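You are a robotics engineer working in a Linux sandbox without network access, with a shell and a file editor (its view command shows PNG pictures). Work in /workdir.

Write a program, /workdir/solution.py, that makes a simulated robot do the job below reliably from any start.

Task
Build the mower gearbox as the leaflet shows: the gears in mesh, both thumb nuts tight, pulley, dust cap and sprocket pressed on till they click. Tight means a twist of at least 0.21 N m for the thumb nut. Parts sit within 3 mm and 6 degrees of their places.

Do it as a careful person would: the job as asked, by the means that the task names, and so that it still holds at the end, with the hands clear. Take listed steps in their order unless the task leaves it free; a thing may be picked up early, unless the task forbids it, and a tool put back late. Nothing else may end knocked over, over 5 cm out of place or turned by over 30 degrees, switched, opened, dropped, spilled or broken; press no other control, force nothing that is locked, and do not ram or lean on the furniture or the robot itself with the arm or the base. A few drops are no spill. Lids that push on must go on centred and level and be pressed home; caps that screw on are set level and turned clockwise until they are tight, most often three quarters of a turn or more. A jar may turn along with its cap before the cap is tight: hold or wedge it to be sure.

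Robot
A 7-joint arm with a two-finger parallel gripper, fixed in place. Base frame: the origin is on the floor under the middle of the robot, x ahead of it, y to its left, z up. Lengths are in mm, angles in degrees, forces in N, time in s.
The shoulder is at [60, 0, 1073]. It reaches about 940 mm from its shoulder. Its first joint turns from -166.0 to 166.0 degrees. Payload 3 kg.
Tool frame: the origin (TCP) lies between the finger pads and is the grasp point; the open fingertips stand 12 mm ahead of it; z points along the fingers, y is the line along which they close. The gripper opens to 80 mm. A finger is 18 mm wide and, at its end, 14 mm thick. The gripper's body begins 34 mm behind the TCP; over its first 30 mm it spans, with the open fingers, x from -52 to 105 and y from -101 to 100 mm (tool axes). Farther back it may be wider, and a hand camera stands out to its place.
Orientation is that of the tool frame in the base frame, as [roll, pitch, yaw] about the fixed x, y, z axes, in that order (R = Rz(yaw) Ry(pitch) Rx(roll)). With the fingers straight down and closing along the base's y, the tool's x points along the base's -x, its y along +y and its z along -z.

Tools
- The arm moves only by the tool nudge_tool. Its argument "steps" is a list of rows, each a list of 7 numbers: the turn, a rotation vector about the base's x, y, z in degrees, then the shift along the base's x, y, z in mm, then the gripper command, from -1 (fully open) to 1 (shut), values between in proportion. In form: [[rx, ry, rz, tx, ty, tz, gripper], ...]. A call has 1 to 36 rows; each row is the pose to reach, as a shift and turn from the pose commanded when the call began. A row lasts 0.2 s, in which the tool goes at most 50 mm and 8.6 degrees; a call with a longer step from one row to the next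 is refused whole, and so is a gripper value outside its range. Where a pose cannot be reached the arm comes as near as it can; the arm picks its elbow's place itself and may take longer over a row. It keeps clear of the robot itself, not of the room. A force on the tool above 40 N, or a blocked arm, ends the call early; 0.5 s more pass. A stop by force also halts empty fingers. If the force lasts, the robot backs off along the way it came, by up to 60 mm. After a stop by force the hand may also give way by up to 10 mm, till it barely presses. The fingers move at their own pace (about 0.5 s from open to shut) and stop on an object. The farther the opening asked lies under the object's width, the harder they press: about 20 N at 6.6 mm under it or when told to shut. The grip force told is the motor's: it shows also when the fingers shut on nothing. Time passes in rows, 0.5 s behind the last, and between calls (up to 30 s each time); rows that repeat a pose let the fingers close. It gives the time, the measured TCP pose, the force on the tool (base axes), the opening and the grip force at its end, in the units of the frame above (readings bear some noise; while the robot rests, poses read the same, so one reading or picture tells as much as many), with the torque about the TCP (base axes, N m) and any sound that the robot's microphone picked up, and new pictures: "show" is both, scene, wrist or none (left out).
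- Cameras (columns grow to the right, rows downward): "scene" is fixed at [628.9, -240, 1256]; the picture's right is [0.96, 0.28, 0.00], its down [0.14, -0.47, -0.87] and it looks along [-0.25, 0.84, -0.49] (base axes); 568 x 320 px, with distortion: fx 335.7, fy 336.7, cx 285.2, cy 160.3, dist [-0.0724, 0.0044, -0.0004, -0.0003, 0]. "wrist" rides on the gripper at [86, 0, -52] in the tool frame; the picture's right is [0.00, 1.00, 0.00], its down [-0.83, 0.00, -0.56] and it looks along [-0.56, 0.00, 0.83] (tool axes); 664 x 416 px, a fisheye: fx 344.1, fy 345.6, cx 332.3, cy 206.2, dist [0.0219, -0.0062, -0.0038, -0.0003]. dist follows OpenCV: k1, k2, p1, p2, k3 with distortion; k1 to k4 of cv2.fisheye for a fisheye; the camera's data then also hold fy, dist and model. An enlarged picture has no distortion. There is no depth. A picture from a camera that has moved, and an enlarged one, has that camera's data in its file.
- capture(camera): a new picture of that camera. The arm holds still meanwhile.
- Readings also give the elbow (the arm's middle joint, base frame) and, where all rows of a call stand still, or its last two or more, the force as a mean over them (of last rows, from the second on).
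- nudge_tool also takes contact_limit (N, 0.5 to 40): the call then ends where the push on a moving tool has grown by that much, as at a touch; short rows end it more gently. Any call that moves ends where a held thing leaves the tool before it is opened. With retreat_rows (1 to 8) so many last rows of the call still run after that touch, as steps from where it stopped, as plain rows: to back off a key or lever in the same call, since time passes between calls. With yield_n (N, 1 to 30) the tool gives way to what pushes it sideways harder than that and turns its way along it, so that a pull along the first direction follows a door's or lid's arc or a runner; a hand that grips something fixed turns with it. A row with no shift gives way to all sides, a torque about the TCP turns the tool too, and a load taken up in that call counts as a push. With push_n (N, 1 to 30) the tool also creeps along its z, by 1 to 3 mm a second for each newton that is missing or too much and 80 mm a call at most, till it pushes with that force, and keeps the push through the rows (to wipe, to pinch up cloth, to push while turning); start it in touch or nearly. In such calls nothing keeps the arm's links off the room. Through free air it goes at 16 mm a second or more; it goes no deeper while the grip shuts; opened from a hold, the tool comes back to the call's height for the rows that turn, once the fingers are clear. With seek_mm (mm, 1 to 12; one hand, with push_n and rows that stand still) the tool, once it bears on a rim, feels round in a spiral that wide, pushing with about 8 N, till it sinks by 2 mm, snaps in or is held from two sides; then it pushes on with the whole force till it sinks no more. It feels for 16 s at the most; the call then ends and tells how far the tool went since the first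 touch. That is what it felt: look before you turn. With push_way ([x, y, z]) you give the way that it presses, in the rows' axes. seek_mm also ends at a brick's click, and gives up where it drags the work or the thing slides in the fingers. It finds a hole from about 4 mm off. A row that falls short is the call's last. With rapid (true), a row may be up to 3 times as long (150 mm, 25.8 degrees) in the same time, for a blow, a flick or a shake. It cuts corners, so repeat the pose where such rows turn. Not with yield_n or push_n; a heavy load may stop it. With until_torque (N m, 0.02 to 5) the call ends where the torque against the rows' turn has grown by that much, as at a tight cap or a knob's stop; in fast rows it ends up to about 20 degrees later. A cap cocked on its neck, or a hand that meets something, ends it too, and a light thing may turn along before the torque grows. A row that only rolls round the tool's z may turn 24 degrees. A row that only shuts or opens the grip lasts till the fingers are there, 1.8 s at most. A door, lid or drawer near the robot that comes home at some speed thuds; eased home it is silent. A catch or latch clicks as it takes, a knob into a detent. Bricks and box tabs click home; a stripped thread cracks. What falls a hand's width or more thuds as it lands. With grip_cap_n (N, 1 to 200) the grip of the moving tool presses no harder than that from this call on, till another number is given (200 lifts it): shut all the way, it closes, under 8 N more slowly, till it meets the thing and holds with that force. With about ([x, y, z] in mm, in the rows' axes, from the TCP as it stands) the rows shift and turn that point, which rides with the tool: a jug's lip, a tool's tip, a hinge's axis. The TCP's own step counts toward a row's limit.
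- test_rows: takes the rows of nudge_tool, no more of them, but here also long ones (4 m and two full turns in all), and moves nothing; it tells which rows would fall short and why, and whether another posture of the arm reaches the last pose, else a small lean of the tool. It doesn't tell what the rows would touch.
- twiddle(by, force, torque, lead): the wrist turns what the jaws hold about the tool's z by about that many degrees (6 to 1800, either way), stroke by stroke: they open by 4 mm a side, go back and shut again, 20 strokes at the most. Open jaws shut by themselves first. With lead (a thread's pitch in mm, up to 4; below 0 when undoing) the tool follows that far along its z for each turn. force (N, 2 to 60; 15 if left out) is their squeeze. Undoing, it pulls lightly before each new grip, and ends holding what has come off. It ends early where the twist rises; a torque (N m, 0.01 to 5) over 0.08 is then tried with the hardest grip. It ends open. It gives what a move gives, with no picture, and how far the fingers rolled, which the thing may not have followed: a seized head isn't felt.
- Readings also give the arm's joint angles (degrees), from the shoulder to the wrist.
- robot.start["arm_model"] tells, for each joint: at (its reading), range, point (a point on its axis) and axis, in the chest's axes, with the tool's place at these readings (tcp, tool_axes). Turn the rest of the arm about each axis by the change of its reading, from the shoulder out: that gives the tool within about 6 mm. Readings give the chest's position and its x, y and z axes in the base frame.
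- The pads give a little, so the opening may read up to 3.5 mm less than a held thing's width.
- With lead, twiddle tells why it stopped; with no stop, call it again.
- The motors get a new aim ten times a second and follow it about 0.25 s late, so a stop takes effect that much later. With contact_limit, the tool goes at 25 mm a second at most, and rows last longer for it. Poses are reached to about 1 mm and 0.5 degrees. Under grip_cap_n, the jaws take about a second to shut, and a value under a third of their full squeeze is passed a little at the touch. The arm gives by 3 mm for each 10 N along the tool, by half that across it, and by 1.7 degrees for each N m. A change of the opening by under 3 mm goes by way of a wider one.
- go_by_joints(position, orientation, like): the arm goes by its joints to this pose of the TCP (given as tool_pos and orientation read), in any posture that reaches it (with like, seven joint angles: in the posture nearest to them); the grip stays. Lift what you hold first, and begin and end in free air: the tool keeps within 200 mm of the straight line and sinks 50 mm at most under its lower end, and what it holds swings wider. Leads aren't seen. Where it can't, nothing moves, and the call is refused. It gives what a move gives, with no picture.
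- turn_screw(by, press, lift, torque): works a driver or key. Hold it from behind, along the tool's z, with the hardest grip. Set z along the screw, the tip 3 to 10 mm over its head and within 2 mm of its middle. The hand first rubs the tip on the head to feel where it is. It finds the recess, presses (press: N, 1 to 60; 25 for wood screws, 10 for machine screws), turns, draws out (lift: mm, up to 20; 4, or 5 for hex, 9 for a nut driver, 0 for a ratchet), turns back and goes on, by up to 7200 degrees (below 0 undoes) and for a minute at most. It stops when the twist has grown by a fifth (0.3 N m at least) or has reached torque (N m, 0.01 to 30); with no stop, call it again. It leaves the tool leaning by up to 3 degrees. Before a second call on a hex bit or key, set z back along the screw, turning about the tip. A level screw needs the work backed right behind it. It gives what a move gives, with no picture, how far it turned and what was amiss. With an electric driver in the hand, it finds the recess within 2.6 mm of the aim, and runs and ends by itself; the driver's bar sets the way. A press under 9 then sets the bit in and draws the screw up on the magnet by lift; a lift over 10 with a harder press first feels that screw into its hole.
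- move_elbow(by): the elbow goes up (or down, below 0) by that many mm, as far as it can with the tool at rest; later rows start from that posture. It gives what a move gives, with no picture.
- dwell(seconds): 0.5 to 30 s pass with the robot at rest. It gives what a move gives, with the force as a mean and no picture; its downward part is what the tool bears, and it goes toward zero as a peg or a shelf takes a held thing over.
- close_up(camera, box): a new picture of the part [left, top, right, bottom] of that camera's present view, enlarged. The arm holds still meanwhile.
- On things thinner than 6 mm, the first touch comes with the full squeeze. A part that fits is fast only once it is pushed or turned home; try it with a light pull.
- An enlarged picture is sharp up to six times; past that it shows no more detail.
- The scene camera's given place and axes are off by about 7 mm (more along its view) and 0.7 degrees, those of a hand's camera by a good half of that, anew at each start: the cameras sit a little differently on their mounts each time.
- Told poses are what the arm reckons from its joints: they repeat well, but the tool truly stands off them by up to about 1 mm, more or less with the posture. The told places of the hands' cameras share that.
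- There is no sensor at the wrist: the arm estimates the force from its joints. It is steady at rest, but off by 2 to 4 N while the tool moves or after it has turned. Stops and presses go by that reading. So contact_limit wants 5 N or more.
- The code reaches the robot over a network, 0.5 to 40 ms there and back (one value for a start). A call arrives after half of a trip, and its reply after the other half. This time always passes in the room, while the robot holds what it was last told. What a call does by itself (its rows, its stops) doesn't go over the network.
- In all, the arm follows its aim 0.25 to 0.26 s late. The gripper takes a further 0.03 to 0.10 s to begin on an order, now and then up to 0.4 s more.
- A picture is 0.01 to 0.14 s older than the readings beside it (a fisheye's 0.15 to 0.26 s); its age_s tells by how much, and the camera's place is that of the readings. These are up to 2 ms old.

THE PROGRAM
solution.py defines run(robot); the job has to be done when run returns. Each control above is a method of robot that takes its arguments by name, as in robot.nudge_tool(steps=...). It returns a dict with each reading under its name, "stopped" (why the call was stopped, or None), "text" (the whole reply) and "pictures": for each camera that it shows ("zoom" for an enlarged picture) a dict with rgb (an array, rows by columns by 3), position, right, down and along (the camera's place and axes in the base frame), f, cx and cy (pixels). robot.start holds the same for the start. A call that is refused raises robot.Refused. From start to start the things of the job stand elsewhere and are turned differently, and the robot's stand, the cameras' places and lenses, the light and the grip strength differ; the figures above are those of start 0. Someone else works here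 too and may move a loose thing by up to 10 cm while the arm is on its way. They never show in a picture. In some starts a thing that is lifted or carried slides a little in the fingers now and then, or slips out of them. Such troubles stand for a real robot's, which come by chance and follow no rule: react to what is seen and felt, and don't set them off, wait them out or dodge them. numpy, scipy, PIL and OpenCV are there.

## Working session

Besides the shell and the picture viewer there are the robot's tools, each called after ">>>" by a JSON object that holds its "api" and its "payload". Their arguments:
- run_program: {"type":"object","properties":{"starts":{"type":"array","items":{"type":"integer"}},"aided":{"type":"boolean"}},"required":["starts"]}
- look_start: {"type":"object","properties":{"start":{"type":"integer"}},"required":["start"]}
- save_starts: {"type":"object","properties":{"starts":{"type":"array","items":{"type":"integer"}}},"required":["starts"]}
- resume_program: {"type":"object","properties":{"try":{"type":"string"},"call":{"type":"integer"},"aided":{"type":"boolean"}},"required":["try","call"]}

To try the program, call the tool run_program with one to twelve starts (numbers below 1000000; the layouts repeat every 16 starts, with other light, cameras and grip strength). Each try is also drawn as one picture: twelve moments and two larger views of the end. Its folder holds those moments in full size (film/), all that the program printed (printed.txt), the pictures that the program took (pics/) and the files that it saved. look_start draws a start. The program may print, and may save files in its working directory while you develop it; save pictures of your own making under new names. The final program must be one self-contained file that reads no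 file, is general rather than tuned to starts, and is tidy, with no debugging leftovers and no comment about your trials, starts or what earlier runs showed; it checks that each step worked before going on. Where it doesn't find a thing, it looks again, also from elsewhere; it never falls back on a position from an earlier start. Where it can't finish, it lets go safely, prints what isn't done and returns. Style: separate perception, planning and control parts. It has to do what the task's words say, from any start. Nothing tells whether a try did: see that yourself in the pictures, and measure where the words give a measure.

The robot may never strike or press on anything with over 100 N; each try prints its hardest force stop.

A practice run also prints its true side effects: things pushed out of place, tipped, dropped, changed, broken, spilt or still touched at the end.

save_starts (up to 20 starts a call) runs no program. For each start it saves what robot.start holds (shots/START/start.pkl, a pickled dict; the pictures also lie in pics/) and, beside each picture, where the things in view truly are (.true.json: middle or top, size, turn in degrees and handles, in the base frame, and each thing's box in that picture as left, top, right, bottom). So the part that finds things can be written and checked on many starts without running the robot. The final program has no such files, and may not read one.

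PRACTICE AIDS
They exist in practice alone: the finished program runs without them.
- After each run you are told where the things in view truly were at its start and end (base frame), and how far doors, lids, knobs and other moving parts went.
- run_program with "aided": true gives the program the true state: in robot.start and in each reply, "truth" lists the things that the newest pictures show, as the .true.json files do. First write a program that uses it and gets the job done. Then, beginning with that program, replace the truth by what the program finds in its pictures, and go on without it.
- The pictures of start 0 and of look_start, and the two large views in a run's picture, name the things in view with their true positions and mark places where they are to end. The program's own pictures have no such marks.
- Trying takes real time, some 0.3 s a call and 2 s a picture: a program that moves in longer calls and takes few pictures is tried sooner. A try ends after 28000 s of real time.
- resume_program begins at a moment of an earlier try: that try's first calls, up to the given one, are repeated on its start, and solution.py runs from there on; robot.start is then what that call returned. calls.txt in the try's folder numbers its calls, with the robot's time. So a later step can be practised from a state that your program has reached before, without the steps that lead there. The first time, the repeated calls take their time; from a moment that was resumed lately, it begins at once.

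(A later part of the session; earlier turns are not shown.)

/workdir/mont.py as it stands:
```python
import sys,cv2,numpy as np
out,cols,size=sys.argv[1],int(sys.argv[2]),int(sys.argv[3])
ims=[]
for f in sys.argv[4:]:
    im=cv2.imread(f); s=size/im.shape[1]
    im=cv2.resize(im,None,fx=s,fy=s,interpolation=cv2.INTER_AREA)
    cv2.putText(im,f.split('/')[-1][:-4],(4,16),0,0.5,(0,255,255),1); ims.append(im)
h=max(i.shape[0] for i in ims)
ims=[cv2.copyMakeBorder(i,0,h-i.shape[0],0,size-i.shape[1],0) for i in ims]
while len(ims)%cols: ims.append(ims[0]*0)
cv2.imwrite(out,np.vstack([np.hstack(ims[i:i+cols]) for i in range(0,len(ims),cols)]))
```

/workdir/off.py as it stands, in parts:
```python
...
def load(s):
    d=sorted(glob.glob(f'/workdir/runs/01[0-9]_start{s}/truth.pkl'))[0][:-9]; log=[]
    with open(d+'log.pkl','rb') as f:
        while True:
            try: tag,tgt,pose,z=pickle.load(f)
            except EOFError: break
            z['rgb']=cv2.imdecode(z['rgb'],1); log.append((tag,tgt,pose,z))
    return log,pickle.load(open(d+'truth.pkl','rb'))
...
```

```bash
cd /workdir; cat src/c1_views.py src/c4_survey.py; cat off.py devlib.py dev3.py mk.sh
```

```text
# =============================================================================
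# Perception
# =============================================================================

def ramp(value, low, high):
    """0 up to `low` and 1 from `high` on, with a straight rise between."""
    return np.clip((value - low) / (high - low), 0, 1)


def tones_of(rgb):
    """Log brightness, and the logs of red and of blue over green."""
    mixing = np.float32([[1 / 3, 1, 0], [1 / 3, -1, -1], [1 / 3, 0, 1]])
    return (np.log(rgb.reshape(-1, 3) + np.float32(12)) @ mixing).reshape(rgb.shape)


def lookup(image, pixels):
    """The image's values at these pixels (any shape, column and row last); zero outside."""
    flat = np.asarray(pixels, np.float32).reshape(-1, 2)
    padded = np.pad(flat, ((0, -len(flat) % 512), (0, 0))).reshape(-1, 512, 2)
    values = cv2.remap(image, padded, None, cv2.INTER_LINEAR)
    return values.reshape(-1, *image.shape[2:])[:len(flat)].reshape(np.shape(pixels)[:-1] + image.shape[2:])


@dataclass
class View:
    """A picture without distortion, its camera's pose, and the fingers that stand in it."""

    rgb: np.ndarray
    camera: np.ndarray
    lens: np.ndarray
    fingers: list = field(default_factory=list)

    @classmethod
    def of(cls, picture, fingers=()):
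        axes = Rotation.from_matrix(np.array([picture["right"], picture["down"], picture["along"]]).T).as_matrix()
        lens = np.array([[picture["f"], 0, picture["cx"]], [0, picture["f"], picture["cy"]], [0, 0, 1]])
        return cls(np.ascontiguousarray(picture["rgb"]), pose_of(axes, picture["position"]), lens, list(fingers))

    @property
    def eye(self):
        return self.camera[:3, 3]

    def project(self, points):
        rays = self.lens @ self.camera[:3, :3].T @ (np.reshape(points, (-1, 3)) - self.eye).T
        return (rays[:2] / np.maximum(rays[2], 1e-3)).T.reshape(np.shape(points)[:-1] + (2,))

    def covers(self, points, border=2):
        pixels = self.project(points)
        return ((pixels >= border) & (pixels < np.array(self.rgb.shape[1::-1]) - 1 - border)).all(-1)

    def shows(self, points, blockers=()):
        return self.covers(points) & ~hidden(points, self.eye, [*self.fingers, *blockers])

    def tones(self, pixels, blur):
        """The tones at these pixels, of the picture blurred by so many pixels."""
        blur, flat = max(blur, 0.6), pixels.reshape(-1, 2)
        limit = np.array(self.rgb.shape[1::-1])
        low = np.clip([flat[:, 0].min() - 3 * blur, flat[:, 1].min() - 3 * blur], 0, limit - 2).astype(int)
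        high = np.clip([flat[:, 0].max() + 3 * blur + 2, flat[:, 1].max() + 3 * blur + 2], low + 2, limit).astype(int)
        part = cv2.GaussianBlur(self.rgb[low[1]:high[1], low[0]:high[0]].astype(np.float32), (0, 0), blur)
        return tones_of(lookup(part, pixels - low))

    def grain_at(self, point):
        """The size of a pixel at a point."""
        return (point - self.eye) @ self.camera[:3, 2] / self.lens[0, 0]


def timber_and_paint(view):
    """How much each pixel looks like the wooden board, and like the green castings."""
    _, red, blue = np.moveaxis(tones_of(view.rgb), -1, 0)
    timber = ramp(red - blue, 0.15, 0.35) * ramp(red, -0.03, 0.03)
    paint = ramp(-red, 0.15, 0.3) * ramp(-blue, 0.08, 0.2)
    return np.dstack([timber, paint])


def bench_pattern(points):
    """The weights of timber and paint that speak for the bench, at points of the bench frame."""
    x, y = points[..., 0], points[..., 1]
    base, bridge = (abs(x) < 127) & (abs(y) < 41), (abs(x) < 115) & (abs(y - BRIDGE_REST[1]) < 20)
    board, around = (abs(x) < 360) & (abs(y + 50) < 155), (abs(x) < 400) & (abs(y + 50) < 195)
    timber = np.select([base | bridge, board, around], [-1, 1, -1], 0)
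    paint = np.select([base, bridge, around], [6, 3, -1], 0)
    return np.stack([timber, paint], -1).astype(np.float32)


def find_bench(views, heights):
    """The bench frame, roughly, from the colours of the board and the base; it is sought at these heights."""
    pitch, span = 10.0, 1400.0
    masks = [timber_and_paint(view) for view in views]

    def colours_at(points):
        seen = sum(view.covers(points) for view in views)
        total = sum(lookup(mask, view.project(points)) for view, mask in zip(views, masks))
        return total / np.maximum(seen, 1)[..., None]

    def grid(half, step):
        axis = np.arange(-half, half + 1, step)
        return np.stack([*np.meshgrid(axis, axis), np.zeros((len(axis),) * 2)], -1)

    def frame_of(x, y, z, heading):
        return pose_of(turn(heading * UP), (x, y, z))

    best, guess = -np.inf, None
    for height in heights:
        plan = colours_at(grid(span, pitch) + height * UP).astype(np.float32)
        for heading in np.arange(0, 360, 6) * DEG:
            match = cv2.matchTemplate(plan, bench_pattern(grid(480, pitch) @ turn(heading * UP)), cv2.TM_CCORR)
            _, value, _, corner = cv2.minMaxLoc(match)
            if value > best:
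                best, guess = value, np.array([*(np.array(corner) * pitch - span + 480), height, heading])
    probes = grid(400, 7.0).reshape(-1, 3)
    probes, weights = probes[bench_pattern(probes).any(1)], bench_pattern(probes)[bench_pattern(probes).any(1)]
    probes[weights[:, 1] > 0, 2] = 15

    def agreement(state):
        return (colours_at(carry(frame_of(*state), probes)) * weights).sum() / weights.clip(0).sum()

    moves = np.vstack([np.zeros(4), np.eye(4), -np.eye(4)]) * [1, 1, 1, 0.004]
    for step in np.repeat([8, 4, 2, 1], 8):
        guess = max(guess + step * moves, key=agreement)
    return frame_of(*guess)



def plan_grid(x, y, pitch, z=0.0):
    """Points of a level grid, in rows along x."""
    xs, ys = np.meshgrid(np.arange(x[0], x[1] + 1, pitch), np.arange(y[0], y[1] + 1, pitch))
    return np.stack([xs, ys, np.full(xs.shape, z)], -1).astype(float)


def placed_grid(pose, grid):
    """As `carry`, for one pose and points in any arrangement."""
    return grid @ pose[:3, :3].T + pose[:3, 3]


class Palette:
    """Tells colours apart on a scale that runs from the table's hue to the board's, whatever the cast."""

    COLOURS = ("brass", "yellow", "red", "grey", "green", "paper")

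    def __init__(self, views, bench):
        def hue_at(x, z):
            points = carry(bench, np.vstack([plan_grid(x, (-190, 90), 8, z).reshape(-1, 3) * (side, 1, 1)
                                             for side in (-1, 1)]))
            return np.median(np.vstack([view.tones(view.project(points), 1.5)[view.shows(points)]
                                        for view in views]), axis=0)[1:]

        self.table = hue_at((380, 460), TABLE_Z)
        span = hue_at((160, 340), 0) - self.table
        self.scale = np.array([span, (-span[1], span[0])]) / (span @ span)

    def shares(self, view, points):
        """How much the picture shows each of the colours at these points."""
        hue = view.tones(view.project(points), 1.5)[..., 1:]
        warm, purple = np.moveaxis((hue - self.table) @ self.scale.T, -1, 0)
        tinted = ramp(purple, 0.07, 0.17) * ramp(-purple, -1.0, -0.8)
        return np.stack([ramp(warm, 1.3, 1.6) * ramp(-abs(purple + 0.1), -0.7, -0.5),
                         ramp(warm, 1.6, 2.0) * ramp(-purple, 0.6, 0.9),
                         ramp(purple, 1.0, 1.4),
                         tinted * ramp(-warm, -0.5, -0.25),
                         ramp(-purple, 0.3, 0.6) * ramp(-warm, -1.2, -0.9),
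                         tinted], -1)

    def plan(self, views, points):
        """The colours at these points, as the mean over the views that show them."""
        total, count = np.zeros(points.shape[:-1] + (len(self.COLOURS),)), np.zeros(points.shape[:-1])
        for view in views:
            seen = view.covers(points)
            seen[seen] = view.shows(points[seen])
            if seen.any():
                total[seen] += self.shares(view, points[seen])
                count += seen
        return dict(zip(self.COLOURS, np.moveaxis(total / np.maximum(count, 1)[..., None], -1, 0)))

    def likeness(self, views, part):
        """The share of the part's surface that shows in the part's own colour."""
        points = carry(part.pose, (part.kind.skin[::3] - part.kind.middle) * 0.85 + part.kind.middle)
        return self.plan(views, points)[part.kind.colour].mean()


def find_leaflet(views, bench, palette):
    """The pose of the middle of the leaflet's foot, or None where it does not stand by the board."""
    pitch, half = 4.0, 240
    grid = plan_grid((-700, 700), (-100, 560), pitch, TABLE_Z)
    paper = palette.plan(views, placed_grid(bench, grid))["paper"] * (grid[..., 1] > 110)
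    best, found = 0.25, None
    for heading in np.arange(-30, 31) * DEG:
        x, y, _ = np.moveaxis(plan_grid((-half, half), (-half, half), pitch) @ turn(heading * UP), -1, 0)
        inside = (abs(x) < LEAFLET_WIDTH / 2) & (y > 0) & (y < 28)
        before = (abs(x) < LEAFLET_WIDTH / 2 + 24) & (abs(y) < 28) & ~inside
        pattern = inside / inside.sum() - before / before.sum()
        match = cv2.matchTemplate(np.float32(paper), np.float32(pattern), cv2.TM_CCORR)
        _, value, _, (column, row) = cv2.minMaxLoc(match)
        if value > best:
            best, found = value, bench @ pose_of(turn(heading * UP), grid[row, column] + (half, half, 0))
    return found


def belt_end(views, bench, palette):
    """The sign of x at the end of the base that bears the yellow label."""
    grid = plan_grid((-100, 100), (-40, 40), 2.0, 8)
    colours = palette.plan(views, placed_grid(bench, grid))
    label = (colours["yellow"] + colours["brass"]) * (abs(grid[..., 1]) > 22)
    return 1.0 if (label * grid[..., 0]).sum() > 0 else -1.0


def colour_spots(views, scene, palette):
    """The places where missing parts may lie, strongest first, each as (colour, place)."""
    pitch = 3.0
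    grid = plan_grid(*WORK_AREA, pitch)
    points = placed_grid(scene.bench, grid)
    points[..., 2] = scene.floor_under(points) + 12
    shares = palette.plan(views, points)
    shares["grey"] *= ramp(grid[..., 1], TABLE_EDGE_Y - 9, TABLE_EDGE_Y + 9)
    weights = np.where(points[..., 2] > scene.bench[2, 3] + 19, 0.5, 1)
    spots = []
    for colour in sorted({kind.colour for kind in scene.missing()}):
        explained = np.min([solid.distance(points - 6 * UP) for solid in scene.known_things(colour)], axis=0) < 9
        blur = {"yellow": 14, "green": 40}.get(colour, 7) / pitch
        density = ndimage.gaussian_filter(shares[colour] * weights * ~explained, blur)
        peaks = (density == ndimage.maximum_filter(density, 9)) & (density > 0.12)
        spots += [(value, colour, place) for value, place in zip(density[peaks], points[peaks])]
    return [spot[1:] for spot in sorted(spots, key=lambda spot: -spot[0])]


def best_views(views, place, radius, count=3):
    """A few views that show a place whole, sharply and from different sides."""
    corners = place + radius * np.vstack([np.eye(3), -np.eye(3)[:2]])
    rated = [(view.shows(corners).mean() ** 3 / view.grain_at(place), view) for view in views if view.covers(place)]
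    chosen = []
    while rated and len(chosen) < count:
        rated.sort(key=lambda pair: pair[0] * min(
            [angle_between(pair[1].eye - place, view.eye - place) for view in chosen] + [0.6]))
        chosen.append(rated.pop()[1])
    return chosen


def recognise(views, scene, palette, kinds, near, axes=None):
    """The part, of one of these kinds, that best explains what the views show near a place; or None."""
    screens = scene.screens(near)
    floors = [scene.floors_at(near, max(30, 0.8 * kind.size)) for kind in kinds]
    found = [find_part(views, kind, near, 6 + 0.6 * kind.size, heights, screens, axes)
             for kind, heights in zip(kinds, floors)]
    found = [part for part in found if part and part.plausible
             and not part.overlaps(screens) and palette.likeness(views, part) > 0.2]
    return max(found, key=lambda part: part.evidence, default=None)


def find_loose_parts(views, scene, palette, spots):
    """The missing parts that the views show at these spots: first those that stand, then those that lie or lean."""
    wanted, found = scene.missing(), []
    for axes, allowance in ((np.array([UP, -UP]), 40), (None, 14)):
        for colour, place in spots:
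            sure = [part for part in found if part.support > 0.6]
            kinds = [kind for kind in STOCK
                     if kind.colour == colour and sum(part.kind is kind for part in sure) < wanted.count(kind)]
            explained = any(part.kind.colour == colour and part.distance(place) < 8 for part in sure + scene.loose)
            if explained or not kinds or not allowance:
                continue
            some = best_views(views, place, 90 if BRIDGE in kinds else 30)
            if len(some) > 1:
                allowance -= 1
                part = recognise(some, scene, palette, kinds, place, axes)
                found = best_of(found + [part] * bool(part), wanted, scene.loose)
    return found


def best_of(parts, wanted, known):
    """The best attested of these parts that do not overlap and are not more than are wanted."""
    kept = []
    for part in sorted(parts, key=lambda part: -part.evidence):
        spare = sum(other.kind is part.kind for other in kept) < wanted.count(part.kind)
        if spare and not any(part.overlaps(other.solids) or other.overlaps(part.solids) for other in kept + known
                             if np.linalg.norm(part.middle - other.middle) < part.kind.size + other.kind.size):
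            kept.append(part)
    return kept
from core import *
import pickle,json,time,glob
exec(open('/workdir/devlib.py').read())
np.set_printoptions(suppress=True,precision=2,linewidth=200)
def undist(p):
    K=np.array([[p['f'],0,p['cx']],[0,p['fy'],p['cy']],[0,0,1]]); h,w=p['rgb'].shape[:2]; p=dict(p)
    if p['model']=='fisheye':
        N=np.array([[220,0,332],[0,220,208],[0,0,1.]]); m=cv2.fisheye.initUndistortRectifyMap(K,p['dist'],np.eye(3),N,(w,h),cv2.CV_32FC1)
    else:
        N=K.copy(); N[1,1]=N[0,0]; m=cv2.initUndistortRectifyMap(K,p['dist'],np.eye(3),N,(w,h),cv2.CV_32FC1)
    p.update(rgb=cv2.remap(p['rgb'],*m,cv2.INTER_LINEAR),f=N[0,0],cx=N[0,2],cy=N[1,2]); return View.of(p)
def true_bench(s):
    th=[t for c in ('scene','wrist') for t in json.load(open(f'/workdir/shots/{s%16}/pics/000_{c}.true.json'))['things']]
    b=[t for t in th if t['name']=='bridge plate'][0]; R=turn(UP*b['yaw']*DEG); o=np.array(b['centre'])+150*R[:,1]; o[2]=754
    return pose_of(R,o)

def load(s):
    d=sorted(glob.glob(f'/workdir/runs/01[0-9]_start{s}/truth.pkl'))[0][:-9]; log=[]
    with open(d+'log.pkl','rb') as f:
        while True:
            try: tag,tgt,pose,z=pickle.load(f)
            except EOFError: break
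            z['rgb']=cv2.imdecode(z['rgb'],1); log.append((tag,tgt,pose,z))
    return log,pickle.load(open(d+'truth.pkl','rb'))
def sheet(ims,cols,size,out):
    ims=[cv2.resize(i[:,:,::-1],(size,size*i.shape[0]//i.shape[1]),interpolation=cv2.INTER_AREA) for i in ims]
    while len(ims)%cols: ims.append(ims[0]*0)
    cv2.imwrite(out,np.vstack([np.hstack(ims[i:i+cols]) for i in range(0,len(ims),cols)]))
def views_of(log,H=np.eye(4)):
    out=[]
    for tag,tgt,pose,z in log:
        v=View.of(z,[s.moved(pose) for s in finger_solids(80)] if tag!='scene' else [])
        if tag!='scene': v.camera=v.camera@H
        v.tag=tag; v.tgt=tgt; out.append(v)
    return out
def overlay(view,items,crop=None,size=664,col=(255,0,255)):
    """items: (outline,pose); crop=(centre,radius)"""
    im=view.rgb; A=np.eye(3)[:2]*size/im.shape[1]
    if crop is not None:
        c=view.project(crop[0]); r=crop[1]/view.grain_at(crop[0]); k=size/2/r; A=np.array([[k,0,size/2-k*c[0]],[0,k,size/2-k*c[1]]])
    im=cv2.warpAffine(im,A,(size,size),flags=cv2.INTER_CUBIC)
    for o,p in items:
        pts,al,s=o.seen_from(carry(inverse(p),view.eye)[None]); u=view.project(carry(p,pts[0][s[0]]))@A[:,:2].T+A[:,2]
        for x in u: cv2.circle(im,(int(x[0]*16),int(x[1]*16)),14,col,-1,cv2.LINE_AA,4)
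    return im
STARTS=[1,2,3,7,8,10,12,13]
KIND={'bridge plate':BRIDGE,'flanged bush':BUSH,'pillar':PILLAR,'thumb nut':NUT,'dust cap':CAP,'belt pulley':PULLEY,'drive sprocket':SPROCKET,'pinion shaft':PINION,'double gear shaft':DOUBLE,'large gear shaft':LARGE}
def softened(v,s): return cv2.GaussianBlur(v.rgb,(0,0),s)
def survey(run):
    d=pickle.load(open(glob.glob(f'/workdir/runs/{run}*/survey.pkl')[0],'rb'))
    V=[View(cv2.imdecode(r,1),c,l,[Solid(p,h) for p,h in f]) for r,c,l,f in d['views']]
    return V,d['bench'],d['mount']
def truth_of(s):
    th={}
    for c in ('scene','wrist'):
        for t in json.load(open(f'/workdir/shots/{s%16}/pics/000_{c}.true.json'))['things']: th[(t['name'],tuple(t['centre']))]=t
    return list(th.values())
def state(run,name):
    b=state0(run,name); b.scene.__dict__.setdefault("failed_picks",[]); return b
def state0(run,name):
    return unpack(pickle.load(open(glob.glob(f'/workdir/runs/{run}{"" if "start" in run else "*"}/state_{name}.pkl')[0],'rb'))[1])
def run_views(run):
    out=[]
    with open(glob.glob(f'/workdir/runs/{run}{"" if "start" in run else "*"}/views.pkl')[0],'rb') as f:
        while True:
            try: d=pickle.load(f)
            except EOFError: return out
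            v=View(cv2.imdecode(d['jpg'],1),d['camera'],d['lens'],[Solid(p,h) for p,h in d['fingers']])
            v.truth=d.get('truth'); v.n,v.tag,v.tool,v.target,v.held=d['n'],d['tag'],d['tool'],d['target'],unpack(d['held']); out.append(v)
def show_scene(S):
    print('bench',S.bench[:3,3],round(heading_of(S.bench[:3,0])/DEG,2),'leaflet',None if S.leaflet is None else carry(inverse(S.bench),S.leaflet[:3,3]).round())
    print('; '.join(f'{p.kind.name[:5]} {carry(inverse(S.bench),p.middle).round().astype(int)} t{p.tilt/DEG:.0f} s{p.support:.2f}' for p in S.loose))

import pickle,time,io,os
KINDS={k.name:k for k in list(STOCK)+[BRIDGE]}
def pack(o):
    """plain-data form of an object graph"""
    seen={}
    def go(o):
        if isinstance(o,Kind): return ('@kind',o.name)
        if o is globals().get('ROBOT',pack): return ('@robot',)
        if isinstance(o,(list,tuple)): return ('@'+type(o).__name__,[go(x) for x in o])
        if isinstance(o,dict): return ('@dict',[(go(k),go(v)) for k,v in o.items() if k!='pictures'])
        if type(o).__name__ in globals() and hasattr(o,'__dict__') and isinstance(globals()[type(o).__name__],type):
            if id(o) in seen: return ('@ref',id(o))
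            seen[id(o)]=1
            return ('@obj',id(o),type(o).__name__,{k:go(v) for k,v in o.__dict__.items()})
        return o
    return go(o)
def unpack(d):
    seen={}
    def go(d):
        if not isinstance(d,tuple): return d
        if d[0]=='@kind': return KINDS[d[1]]
        if d[0]=='@robot': return globals().get('ROBOT')
        if d[0]=='@list': return [go(x) for x in d[1]]
        if d[0]=='@tuple': return tuple(go(x) for x in d[1])
        if d[0]=='@dict': return {go(k):go(v) for k,v in d[1]}
        if d[0]=='@ref': return seen[d[1]]
        o=seen[d[1]]=object.__new__(globals()[d[2]]); o.__dict__.update({k:go(v) for k,v in d[3].items()}); return o
    return go(d)
class Wrapped:
    """counts and logs the robot's calls"""
    def __init__(self,robot,n=0): self.r=robot; self.start=robot.start; self.Refused=robot.Refused; self.n=n; self.B=np.eye(4); self.truth=None
    def __getattr__(self,name):
        def call(**k):
            r=getattr(self.r,name)(**k); self.n+=1
            if r.get('truth') is not None and name=='close_up': self.truth=r['truth']
            if name not in('close_up','dwell','capture'):
                o={a:b for a,b in k.items() if a not in('steps','position','orientation','like','push_way')}
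                st=k.get('steps'); 
                B=self.B; p=carry(inverse(B),r['tool_pos'])
                extra=r['text'] if (r['stopped'] or name=='twiddle' or 'push_n' in k or 'heard' in r['text'] or 'short' in r['text']) else ''
                extra=' | '.join(l for l in extra.split('\n') if not l.startswith(('time','tool_pos','orientation','ft_force','moment','grip_','joint angles','elbow','chest','joints allow')))+(' KEY=%r'%r.get('heard') if 'heard' in r['text'] else '')+(' STOPPED=%r'%r['stopped'] if name=='twiddle' else '')
                log(f"#{self.n} {r['time']:.0f}s {name[:6]}{'' if st is None else len(st)} {o or ''} p={p.round(1)} F={(B[:3,:3].T@r['ft_force']).round(1)} w={r['grip_width']} {extra}")
            return r
        return call
def log(*a):
    with open('log.txt','a') as f: print(*a,file=f)
def keep_views():
    old=Mover.snap
    def snap(self,*a):
        import inspect
        v=old(self,*a); tag='/'.join(f.function for f in inspect.stack()[1:5])
        with open('views.pkl','ab') as f: pickle.dump(dict(n=ROBOT.n,tag=tag,jpg=cv2.imencode('.png',v.rgb)[1],camera=v.camera,lens=v.lens,fingers=[(s.pose,s.half) for s in v.fingers],tool=self.arm.pose,target=a[0],held=pack(self.held),truth=ROBOT.truth),f)
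        return v
    Mover.snap=snap
def save_state(name,obj):
    pickle.dump((ROBOT.n,pack(obj)),open(f'state_{name}.pkl','wb')); log(f'== state {name} after call {ROBOT.n}')
def load_state(path):
    n,d=pickle.load(open(path,'rb')); ROBOT.n=n; return unpack(d)
np.set_printoptions(suppress=True,precision=2,linewidth=200)
def instrument():
    G=globals()
    def after(owner,name,f):
        old=G[name] if owner is None else getattr(owner,name)
        def new(*a,**k):
            r=old(*a,**k); f(r,*a); return r
        G.__setitem__(name,new) if owner is None else setattr(owner,name,new)
    B=lambda: inverse(ROBOT.B)
    after(None,'find_held',lambda r,v,h,t: log('held',r.middle-h.middle,r.axis-h.axis,round(r.support,2),round(r.length)))
    after(None,'find_mate',lambda r,*a: log('mate',B()[:3,:3]@r))
    after(None,'find_on_mate',lambda r,v,p,s,*a: log('seated',B()[:3,:3]@(r.pose-s)[:3,3],round(r.tilt/DEG,1),round(r.support,2),round(r.length)))
    after(Scout,'locate',lambda r,s,p: log('locate',p.kind.name,carry(inverse(s.scene.bench),p.middle).round(),round(p.support,2),round(p.tilt/DEG),len(r)))
    after(Scout,'search',lambda r,s,k,*a: log('searched',k.name,'missing',[m.name for m in s.scene.missing()]))
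    after(Fitter,'_insert',lambda r,s,seat,goal,sp: log('gap',s._gap(goal).round(1),r))
    take=Handler.take
    def take2(s,part,t,views):
        log('transfer',round(t.grasp.lean/DEG),t.grasp.width,t.grasp.pose[:3,3],round(t.pick.cost,1),round(t.place.cost,1),t.resting and round(t.resting.tilt/DEG)); take(s,part,t,views)
    Handler.take=take2
    def init(s,*a): log('TROUBLE',*a)
    Trouble.__init__=init
def run(robot):
    global ROBOT
    fresh='arm_model' in robot.start and robot.start['time']<1
    ROBOT=robot=Wrapped(robot); keep_views(); instrument(); t=time.process_time()
    if not fresh:
        b=load_state(RESUME); b.scene.__dict__.setdefault("failed_picks",[]); b.mover.arm.__dict__.setdefault('clicked',False)
        b.handler=Handler(b.mover,b.scene); b.fitter=Fitter(b.handler,b.scout)
        pass
    else:
        b=Builder(robot); b.prepare(); save_state('explored',b); log('missing',[k.name for k in b.scene.missing()])
    robot.B=b.scene.bench
    if ORDER and fresh: b.to_do=[b.to_do[k] for k in ORDER]
    try:
        while b.to_do and len(b.scene.fitted)<STOP:
            log('=====',b.to_do[0]); b.fill_next_seat(); save_state(f'done{len(b.scene.fitted)}',b)
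    except Trouble as e: print('TROUBLE',e)
    b.withdraw()
    print('fitted',len(b.scene.fitted),'cpu',round(time.process_time()-t))
#!/bin/bash
# mk.sh devfile [run state] ; STOP env
cd /workdir; python3 build.py $1
R=None; if [ -n "$2" ]; then f=$(ls /workdir/runs/$2*/state_$3.pkl); R="'$f'"; python3 -c "import pickle;print('call',pickle.load(open('$f','rb'))[0])"; fi
echo "RESUME=$R; STOP=${STOP:-99}; ORDER=${ORDER:-None}" >> solution.py; python3 -c "import solution"
```

```bash
cd /workdir; P=runs/026_start407/pics; python3 mont.py v/m.png 4 400 $P/319_zoom.png $P/323_zoom.png $P/326_zoom.png $P/331_zoom.png $P/340_zoom.png $P/343_zoom.png $P/469_zoom.png $P/472_zoom.png; cat $P/472_zoom.json
```

```text
{"position": [294.6, 373.5, 1020.7], "right": [-1.0, 0.0018, 0.0012], "down": [0.0021, 0.8308, 0.5565], "along": [-0.0, 0.5565, -0.8308], "f": 544.0, "cx": 332.6, "cy": 415.1, "age_s": 0.162}
```

View /workdir/v/m.png

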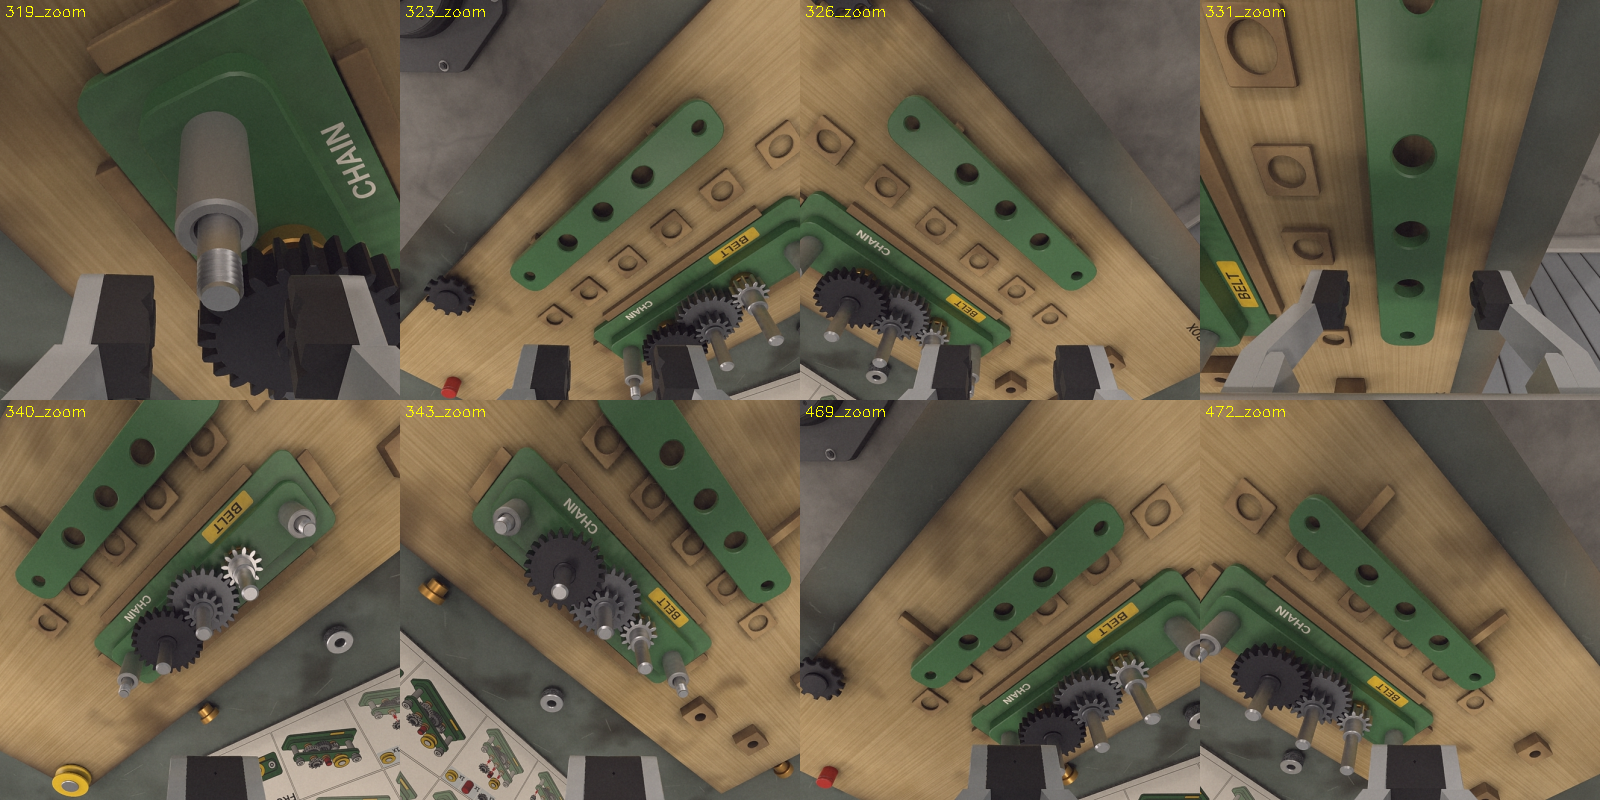

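```bash
cd /workdir; for s in 305 306 307; do awk '/===== bridge/{f=1} /===== bush at .* 62/{f=0} f' runs/025_start$s/log.txt | cut -c1-170 | head -24; echo; done; grep -l "bridge plate needs" runs/02*/printed.txt; grep -c "slipped" runs/025*/printed.txt | tr '\n' ' '
```

```text
===== bridge plate at +0 mm along the base, 62 mm over the board
#286 525s nudge_1  p=[ 99.6  -1.6 119.3] F=[-0.  -0.2  0.1] w=28.4 
#287 529s go_by_  p=[ -26.8 -176.6  215.6] F=[ 1.2 -1.8  0.3] w=28.4 
#290 533s go_by_  p=[  26.4 -176.6  215.7] F=[-0.3 -1.7  1.1] w=28.4 
locate bridge plate [   0. -150.   17.] 0.87 0 2
transfer 0 40 [ 0.    0.   13.25] 1.7 0.3 None
#293 537s go_by_  p=[   0.4 -149.6  119.8] F=[-0.  -0.8  1.2] w=28.4 
#294 538s nudge_2  p=[  -0.1 -149.3   60.1] F=[ 0.6 -1.3  0.7] w=28.4 
#295 539s nudge_2  p=[  -0.2 -149.4   60.1] F=[ 0.7 -1.5  1.4] w=54.3 
#298 542s nudge_4 {'contact_limit': 9.0} p=[   0.4 -149.8   25.6] F=[-0.5  0.2 -0.3] w=54.3 
#299 544s nudge_1  p=[   0.5 -149.9   25.6] F=[-2.2  0.3 -0.5] w=39.7 
#300 545s nudge_2  p=[   0.4 -150.5   53.9] F=[-0.9  1.8 -3.5] w=39.7 
#301 549s nudge_16  p=[ -0.1  -0.2 143.4] F=[-1.5  0.6 -4.4] w=39.7 
held [ 0.02 -0.41  0.12] [0.01 0.   0.  ] 0.92 112
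#304 553s nudge_7 {'contact_limit': 9.0} p=[  0.5  -0.3 114.5] F=[-0.8 -0.1 -0.2] w=39.7 
#305 559s nudge_30 {'push_n': 8} p=[ 0.2 -0.2 75.6] F=[ 1.9 -2.   7. ] w=39.7 mean force: [-0.24, -0.31, 0.7]
gap 0.2 True
#306 561s nudge_1  p=[ 0.1 -0.2 75.8] F=[0.6 0.6 1.5] w=47.8 
#307 562s nudge_3  p=[ -0.1  -0.7 118.2] F=[-0.7 -0.5 -0.5] w=47.8 
seated [-0.32  0.33 -0.03] 0.2 0.88 151
== state done9 after call 309

===== bridge plate at +0 mm along the base, 62 mm over the board
#418 736s nudge_1  p=[100.2  -1.1 120.2] F=[-0.6 -0.7  0.2] w=27.7 
#419 739s go_by_  p=[ -26.4 -176.5  216.1] F=[-5.4  0.7  1.8] w=27.7 
#422 743s go_by_  p=[  27.2 -175.8  215.5] F=[-2.3 -0.6  0.6] w=27.7 
locate bridge plate [   0. -150.   17.] 0.92 0 2
transfer 0 40 [ 0.    0.   13.25] 1.7 0.3 None
#425 748s go_by_  p=[   0.1 -150.4  119.5] F=[ 0.2 -0.4  0.7] w=27.7 
#426 749s nudge_2  p=[  -0.  -149.7   60.3] F=[1.6 0.1 0.2] w=27.7 
#427 750s nudge_2  p=[  -0.  -149.8   60.3] F=[ 1.6 -0.1 -0.2] w=53.8 
#430 753s nudge_4 {'contact_limit': 9.0} p=[   0.7 -150.    24.8] F=[-1.1  0.8  1.6] w=53.8 
#431 755s nudge_1  p=[   0.5 -150.3   25.1] F=[-1.3  1.3  1.2] w=39.8 
#432 756s nudge_2  p=[   0.5 -150.3   52.9] F=[-1.4 -0.1 -2.4] w=39.8 
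#433 760s nudge_17  p=[ -0.1   0.3 142.9] F=[-1.   0.6 -2.2] w=39.8 
held [-0.04  0.11 -0.47] [0. 0. 0.] 0.92 109
#436 763s nudge_8 {'contact_limit': 9.0} p=[  0.7   0.4 113. ] F=[-0.  -0.1 -0.9] w=39.8 
#437 770s nudge_30 {'push_n': 8} p=[ 0.1 -0.3 75.1] F=[-1.  -4.5  5.7] w=39.8 mean force: [-2.36, -1.33, 1.6]
gap 0.6 True
#438 772s nudge_1  p=[ 0.1 -0.3 75.2] F=[-0.3 -0.1  0.2] w=47.9 
#439 773s nudge_3  p=[  0.8   0.4 116.2] F=[-0.1 -0.7 -0.7] w=47.9 
seated [-0.17  0.05  0.18] 0.3 0.91 176
== state done9 after call 441

===== bridge plate at +0 mm along the base, 62 mm over the board
#320 554s nudge_1  p=[101.3  -0.2 118.9] F=[-0.6 -0.8 -0.9] w=28.5 
#321 558s go_by_  p=[ -26.6 -176.8  215.2] F=[-1.7 -3.  -2.2] w=28.5 
#324 562s go_by_  p=[  26.1 -176.7  215. ] F=[ 0.1 -0.1 -0.1] w=28.5 
locate bridge plate [  -0. -150.   17.] 0.85 0 2
transfer 0 40 [ 0.    0.   13.25] 1.7 0.3 None
#327 566s go_by_  p=[  -0.5 -150.2  120. ] F=[-0.1  0.5 -0.3] w=28.5 
#328 567s nudge_2  p=[   0.1 -150.5   60.6] F=[ 0.4  0.4 -0.4] w=28.5 
#329 568s nudge_2  p=[   0.2 -150.6   60.6] F=[ 0.1  0.7 -0.7] w=54.5 
#332 572s nudge_4 {'contact_limit': 9.0} p=[   0.2 -150.2   24.5] F=[ 0.2 -1.5  1.5] w=54.5 
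#333 573s nudge_1  p=[   0.1 -150.1   24.6] F=[-0.4 -0.5  0.5] w=39.8 
#334 574s nudge_2  p=[   0.7 -149.9   52.5] F=[ 1.1 -0.9 -2.3] w=39.8 
#335 578s nudge_17  p=[  0.7  -0.2 142.7] F=[-0.7 -1.4 -3. ] w=39.8 
held [ 0.06 -0.   -0.2 ] [-0.  0.  0.] 0.78 113
#338 582s nudge_8 {'contact_limit': 9.0} p=[  0.3   0.2 113.6] F=[ 0.6  0.6 -0.4] w=39.8 
#339 589s nudge_30 {'push_n': 8} p=[ 0.2  0.2 74.6] F=[ 1.2 -0.4  5.3] w=39.8 mean force: [0.65, 0.18, 0.82]
gap 0.0 True
#340 590s nudge_1  p=[ 0.3 -0.  74.6] F=[0.4 0.1 2.2] w=47.8 
#341 592s nudge_3  p=[ -0.   -0.5 116. ] F=[0.6 0.2 2.2] w=47.8 
seated [0.53 0.   0.01] 0.1 0.84 168
== state done9 after call 343

runs/026_start402/printed.txt
runs/026_start407/printed.txt
runs/025_start305/printed.txt:0 runs/025_start306/printed.txt:0 runs/025_start307/printed.txt:0 runs/025_start308/printed.txt:0 runs/025_start309/printed.txt:0 runs/025_start310/printed.txt:0 runs/025_start312/printed.txt:2 runs/025_start313/printed.txt:0 runs/025_start314/printed.txt:0 runs/025_start316/printed.txt:0 runs/025_start317/printed.txt:0 runs/025_start319/printed.txt:3 
```

```bash
cd /workdir; python3 - <<'E'
import json
for c in ('scene','wrist'):
    d=json.load(open(f'shots/7/pics/000_{c}.true.json'))
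    for t in d['things']:
        if 'bridge' in t['name']: print(t)
E
cat t52.py; grep -h "slipped" runs/025*/printed.txt runs/026*/printed.txt | sort | uniq -c
```

```text
{'name': 'bridge plate', 'centre': [269.0, 467.0, 771.0], 'size': [230.0, 40.0, 10.0], 'yaw': -45.0, 'tilt': 0, 'foot_top_z': [766.0, 776.0], 'box': [193, 189, 268, 223]}
{'name': 'bridge plate', 'centre': [269.0, 467.0, 771.0], 'size': [230.0, 40.0, 10.0], 'yaw': -45.0, 'tilt': 0, 'foot_top_z': [766.0, 776.0], 'box': [314, 260, 433, 339]}
# parts that fell and rolled till they met something: can the builder get them to the seat?
from off import *
import sys
run=sys.argv[1]; rng=np.random.default_rng(int(sys.argv[2]))
def chain(b,p,seat):
    S=b.scene; out=[]; t=time.time()
    for k in range(8):
        r=b._planner(p,seat).plan(); q=p
        if r is None:
            q=b._hindrance([p],seat)
            if q is None: out.append('NONE'); break
            r=b._planner(q,seat).clearing(); out.append('aside:'+q.kind.name[:4])
        out.append(f'{"END" if r.grasp in end_grasps_of(q.kind) else "L%.0f"%(r.grasp.lean/DEG)}c{r.pick.cost:.0f}')
        if not r.resting: break
        out.append(f't{r.resting.tilt/DEG:.0f}'); S.loose.remove(q); S.loose.append(r.resting)
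        if q is p: p=r.resting
    else: out.append('LOOP')
    return ' '.join(out)+f' {time.time()-t:.0f}s'
def settle(S,kind,xy,axis):
    p=Part(kind,kind.posed(carry(S.bench,(*xy,200)),axis)); pts=carry(p.pose,kind.skin); fl=S.floor_under(pts)
    p.pose=shifted(p.pose,-UP*(pts[:,2]-fl).min()); pts=carry(p.pose,kind.skin)
    flat=abs(pts[:,2].min()-fl.min())<1 or False
    under=S.floor_under(p.middle)
    ok=abs(pts[:,2].min()-under)<1.5 and under<S.bench[2,3]+1 and all(s.distance(pts).min()>0 for s in S.blockers()+[s for q in S.loose for s in q.solids])
    return p if ok else None
for n in eval(sys.argv[4]):
    b=state(run,f'done{n}'); kind=b.to_do[0].kind
    tilts=np.arange(181); h=kind.depth(UP*np.cos(tilts*DEG)[:,None])+(kind.weight_z-kind.middle[2])*np.cos(tilts*DEG)
    rests=[t for t in tilts if 0<t<180 and h[t]<=h[max(t-3,0):t+4].min() and not (t==180 and (kind in SHAFTS or kind.ends_alike))]
    for t in rests:
      for rep in range(int(sys.argv[3])):
        b=state(run,f'done{n}'); S=b.scene; seat=b.to_do[0]
        S.loose=[p for p in S.loose if p not in [p for p in S.loose if p.kind is kind][:1]]
        for attempt in range(60):
            xy=rng.uniform((-260,-235),(260,130)); hd=rng.uniform(0,6.28); axis=level(hd)*np.sin(t*DEG)+UP*np.cos(t*DEG)
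            p=settle(S,kind,xy,axis)
            if p is None: continue
            way=level(hd-heading_of(S.bench[:3,0])+np.pi/2)[:2]
            for step in range(100):
                q=settle(S,kind,xy+way*1.0,axis)
                if q is None and p.middle[2]>S.bench[2,3]+5 and BOARD.distance(np.r_[xy+way*3,-1])>0:
                    q=settle(S,kind,xy+way*(kind.size+8),axis); xy=xy+way*(kind.size+7)*(q is not None)
                if q is None: break
                xy=xy+way; p=q
            else: continue
            if xy[1]>-245: break
        else: continue
        S.loose.append(p)
        print(kind.name[:7],t,xy.round(),round((hd-heading_of(S.bench[:3,0]))/DEG)%360,round(np.linalg.norm((p.middle-b.mover.kinematics.shoulder)[:2])),chain(b,p,seat),flush=True)
      2 The bridge plate needs another go: the part slipped out of the fingers.
      6 The bush needs another go: the part slipped out of the fingers.
      1 The pillar needs another go: the part slipped out of the fingers.
      5 The thumb nut needs another go: the part slipped out of the fingers.
```

```bash
cd /workdir; cat src/c2_edges.py
```

```text
TONE_WEIGHTS = np.float32([1, 2.2, 2.2])


@dataclass
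class Matches:
    """Outline points in sight, the way across the edge at each, how far off an edge lies and how clear it is."""

    points: np.ndarray
    across: np.ndarray
    offset: np.ndarray
    clarity: np.ndarray
    grain: float

    def support(self, tolerance=0.35):
        return self.clarity * np.exp(-0.5 * (self.offset / max(tolerance, self.grain)) ** 2)


def match_edges(view, outline, pose, reach, blockers=()):
    """Looks up to `reach` to both sides of the outline for an edge that runs the same way."""
    points, along, in_sight = outline.seen_from(carry(inverse(pose), view.eye)[None])
    points, along = carry(pose, points[0]), along @ pose[:3, :3].T
    rays = unit(points - view.eye)
    keep = in_sight[0] & (np.linalg.norm(np.cross(rays, along), axis=1) > 0.3)
    keep[keep] = view.shows(points[keep], blockers)
    points, across = points[keep], unit(np.cross(rays, along)[keep])
    grain = abs(view.grain_at(pose[:3, 3]))
    if not keep.any():
        return Matches(points, across, np.zeros(0), np.zeros(0), grain)
    step = max(0.7 * grain, reach / 7)
    offsets = np.arange(-9, 10) * step
    pixels = view.project(points)
    outward, onward = (np.float32(view.project(points + step * way) - pixels)
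                       for way in (across, 1.5 * np.cross(across, rays[keep])))
    samples = np.float32(pixels)[:, None] + outward[:, None] * np.arange(-9, 10, dtype=np.float32)[:, None]
    tones = view.tones(np.stack([samples + k * onward[:, None] for k in (-1, 0, 1)]), 0.6 * step / grain)
    mean = (tones[0] + tones[1] + tones[2]) / 3
    rise, drift = (mean[:, 2:] - mean[:, :-2]) ** 2 @ TONE_WEIGHTS, (tones[2] - tones[0])[:, 1:-1] ** 2 @ TONE_WEIGHTS
    strength = np.sqrt(np.maximum(rise - drift, 0))
    before, middle, after = strength[:, :-2], strength[:, 1:-1], strength[:, 2:]
    clarity = (middle > before) * (middle >= after) * middle ** 2 / (middle ** 2 + 0.05 ** 2)
    places = offsets[2:-2] + step * 0.5 * (after - before) / np.maximum(2 * middle - before - after, 1e-6)
    best = np.argmax(clarity * np.sqrt(middle) * np.exp(-2 * (offsets[2:-2] / reach) ** 2), axis=1)
    rows = np.arange(len(points))
    return Matches(points, across, places[rows, best].clip(-10 * step, 10 * step), clarity[rows, best], grain)


def fit_outline(views, outline, pose, reaches, centre, slack=(20, 20, 20, 0.5, 0.5, 0.5), blockers=()):
    """The pose at which the outline lies best on the pictures' edges.

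    `slack` is how far the given pose may be off along, and about, its own axes through `centre`.
    """
    stiffness = np.diag(1 / np.square(slack))
    moved = np.zeros(6)
    for reach in reaches:
        found = [match_edges(view, outline, pose, reach, blockers) for view in views]
        points = carry(inverse(pose), np.vstack([m.points for m in found])) - centre
        across = np.vstack([m.across for m in found]) @ pose[:3, :3]
        offset, clarity = np.hstack([m.offset for m in found]), np.hstack([m.clarity for m in found])
        rows, change = np.c_[across, np.cross(points, across)], np.zeros(6)
        for width in (reach / 2, reach / 3, reach / 4):
            weighted = rows.T * clarity / (1 + ((offset - rows @ change) / width) ** 2) ** 2
            change = np.linalg.solve(weighted @ rows + stiffness, weighted @ offset - stiffness @ moved)
        moved += change
        pose = pose @ shifted(turned(np.eye(4), change[3:], centre), change[:3])
    return pose


def edge_support(views, outline, pose, blockers=()):
    """The share of the outline in sight that lies on edges, and the length in sight per picture.

    The directions of the edges count about alike, so that a straight line does not pass for a part.
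    """
    hits, counts = [], []
    for view in views:
        found = match_edges(view, outline, pose, 0.9, blockers)
        groups = (heading_of(found.across @ view.camera[:3, :3]) % np.pi * 6 / np.pi).astype(int) % 6
        hits.append(np.bincount(groups, found.support(), 6))
        counts.append(np.bincount(groups, minlength=6))
    hits, counts = np.array(hits), np.array(counts)
    weights = np.minimum(counts, counts.mean(1, keepdims=True) * 0.6)
    share = (hits / np.maximum(counts, 1) * weights).sum() / max(weights.sum(), 12)
    return share, weights.sum() / 0.6 * outline.pitch / len(views)


class Patch:
    """What a view shows round a point, as maps of how near an edge of each direction lies."""

    DIRECTIONS = 8

    def __init__(self, view, centre, radius, grain):
        self.view, self.centre, self.grain = view, centre, grain
        self.depth = np.linalg.norm(centre - view.eye)
        ray = unit(centre - view.eye)
        right = unit(np.cross(view.camera[:3, 1], ray))
        self.axes = np.array([right, np.cross(ray, right), ray])
        self.half = int(radius / grain) + 2
        steps = np.arange(-2 * self.half, 2 * self.half + 1) * grain / 2
        plane = centre + steps[:, None] * self.axes[0] + steps[:, None, None] * self.axes[1]
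        tones = view.tones(view.project(plane), 0.3 * grain / view.grain_at(centre))
        dx, dy = (cv2.Sobel(tones, -1, *order, scale=1 / 4) for order in ((1, 0), (0, 1)))
        cosine, sine = (dx * dx - dy * dy) @ TONE_WEIGHTS, 2 * (dx * dy) @ TONE_WEIGHTS
        square, block = np.hypot(cosine, sine) + 1e-9, np.ones((3, 3))
        strength = np.sqrt(square)
        clarity = strength / (strength + 0.08) * ramp(strength / cv2.dilate(strength, block), 0.5, 0.9)
        clarity *= cv2.erode(np.float32(view.covers(plane)), block, iterations=2)
        angles = np.arange(self.DIRECTIONS, dtype=np.float32) * 2 * np.pi / self.DIRECTIONS
        maps = [clarity * np.maximum((cosine * np.cos(angle) + sine * np.sin(angle)) / square, 0) ** 2
                for angle in angles]
        maps = np.array([cv2.GaussianBlur(cv2.dilate(one, block), (0, 0), 1)[::2, ::2] for one in maps])
        self.maps = maps - 0.5 * maps.mean(0)

    def cells(self, points):
        """Where points fall, in cells from the middle."""
        rays = (points - self.view.eye) @ self.axes.T
        return rays[..., :2] / rays[..., 2:] * self.depth / self.grain

    def agreement(self, outline, poses, shifts):
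        """For each pose and each shift of it: how well the outline in sight lies on edges."""
        points, along, in_sight = outline.seen_from(carry(inverse(poses), self.view.eye))
        points = carry(poses, points)
        cells = self.cells(points)
        way = self.cells(points + along @ np.swapaxes(poses[:, :3, :3], 1, 2)) - cells
        in_sight &= np.linalg.norm(way, axis=-1) * self.grain > 0.3
        bins = np.round((heading_of(way) / np.pi + 0.5) * self.DIRECTIONS).astype(int) % self.DIRECTIONS
        slid = np.round(self.cells(self.centre + shifts)).astype(int)
        span = np.abs(slid).max()
        windows = np.lib.stride_tricks.sliding_window_view(
            np.pad(self.maps, ((0, 0), (span, span), (span, span))), (2 * span + 1,) * 2, (1, 2))
        cells = np.clip(np.round(cells).astype(int) + self.half, 0, 2 * self.half)
        sums = [windows[b[s], c[s, 1], c[s, 0]].sum(0) / (s.sum() + 10) for b, c, s in zip(bins, cells, in_sight)]
        return np.array(sums)[:, slid[:, 1] + span, slid[:, 0] + span]


def shift_grid(spread, step, heights=(0,)):
    """Level shifts, `step` apart and up to `spread` long, at each of these heights."""
    axis = np.arange(-int(spread / step), int(spread / step) + 1) * step
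    shifts = np.stack(np.meshgrid(axis, axis, heights), -1).reshape(-1, 3)
    return shifts[np.hypot(shifts[:, 0], shifts[:, 1]) <= spread + step / 2]


def search_outline(views, outline, poses, shifts, centre, size, grain):
    """Each pose with the shift that suits it best, and how well that suits."""
    radius = size + np.linalg.norm(shifts, axis=1).max() + np.ptp(poses[:, 2, 3]) / 4
    patches = [Patch(view, centre, radius, grain) for view in views]
    best, merit = [], []
    for some in np.array_split(poses, len(poses) // 100 + 1):
        total = sum(patch.agreement(outline, some, shifts) for patch in patches) / len(patches)
        best.append(shifted(some, shifts[total.argmax(1)]))
        merit.append(total.max(1))
    return np.concatenate(best), np.concatenate(merit)


def calibrate(views, bench, spread):
    """From views of the gearbox's base: the hand camera's true pose in its told one, the bench frame, and the support.

    The given frame may be off by `spread`; the fit is begun at several heights.
    """
    def supported(mount, frame):
        corrected = [replace(view, camera=view.camera @ mount) for view in views]
        return mount, frame, edge_support(corrected, BASE_FINE, frame)[0]

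    rises = np.linspace(-0.7, 0.7, 3 + 2 * int(spread / 15)) * spread
    fits = [supported(*fit_mount(views, shifted(bench, rise * UP), spread)) for rise in rises]
    return max(fits, key=lambda fit: fit[2])


def fit_mount(views, bench, spread):
    """The camera's correction and the bench frame with which the base's outline lies best on the edges."""
    headings = bench @ pose_of(turn(np.outer(np.arange(-5, 6) * DEG, UP)))
    centre = carry(bench, BASE_TOP * UP)
    starts = []
    for view in views:
        poses, merit = search_outline([view], BASE_ROUGH, headings, shift_grid(spread, 1.5), centre, 135, 1.8)
        starts.append(fit_outline([view], BASE_FINE, poses[merit.argmax()], (3, 3, 2, 2, 1.2), BASE_TOP * UP,
                                  (5, 5, 5, 0.01, 0.01, 0.02)))

    def unpack(state):
        return (pose_of(turn(state[:3] / 300), state[3:6]),
                turned(shifted(bench, state[6:9]), UP * state[9] / 100, centre))

    def misses(state):
        mount, frame = unpack(state)
        gaps = [weight * np.sum(normals * carry(inverse(view.camera @ mount) @ frame, points), axis=1)
                for view, points, normals, weight in planes]
        return np.hstack([*gaps, state[:6] / 20])

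    state = np.zeros(10)
    for reach in (1.5, 1.0):
        planes = []
        for view, pose in zip(views, starts):
            m = match_edges(view, BASE_FINE, pose, reach)
            rays = m.points + m.offset[:, None] * m.across - view.eye
            normals = unit(np.cross(rays, np.cross(m.across, rays))) @ view.camera[:3, :3]
            planes.append((view, carry(inverse(pose), m.points), normals, m.support(0.6)))
        state = optimize.least_squares(misses, state).x
        state = optimize.least_squares(misses, state, loss="cauchy", f_scale=0.4).x
        mount, frame = unpack(state)
        starts = [view.camera @ inverse(view.camera @ mount) @ frame for view in views]
    return unpack(state)
```

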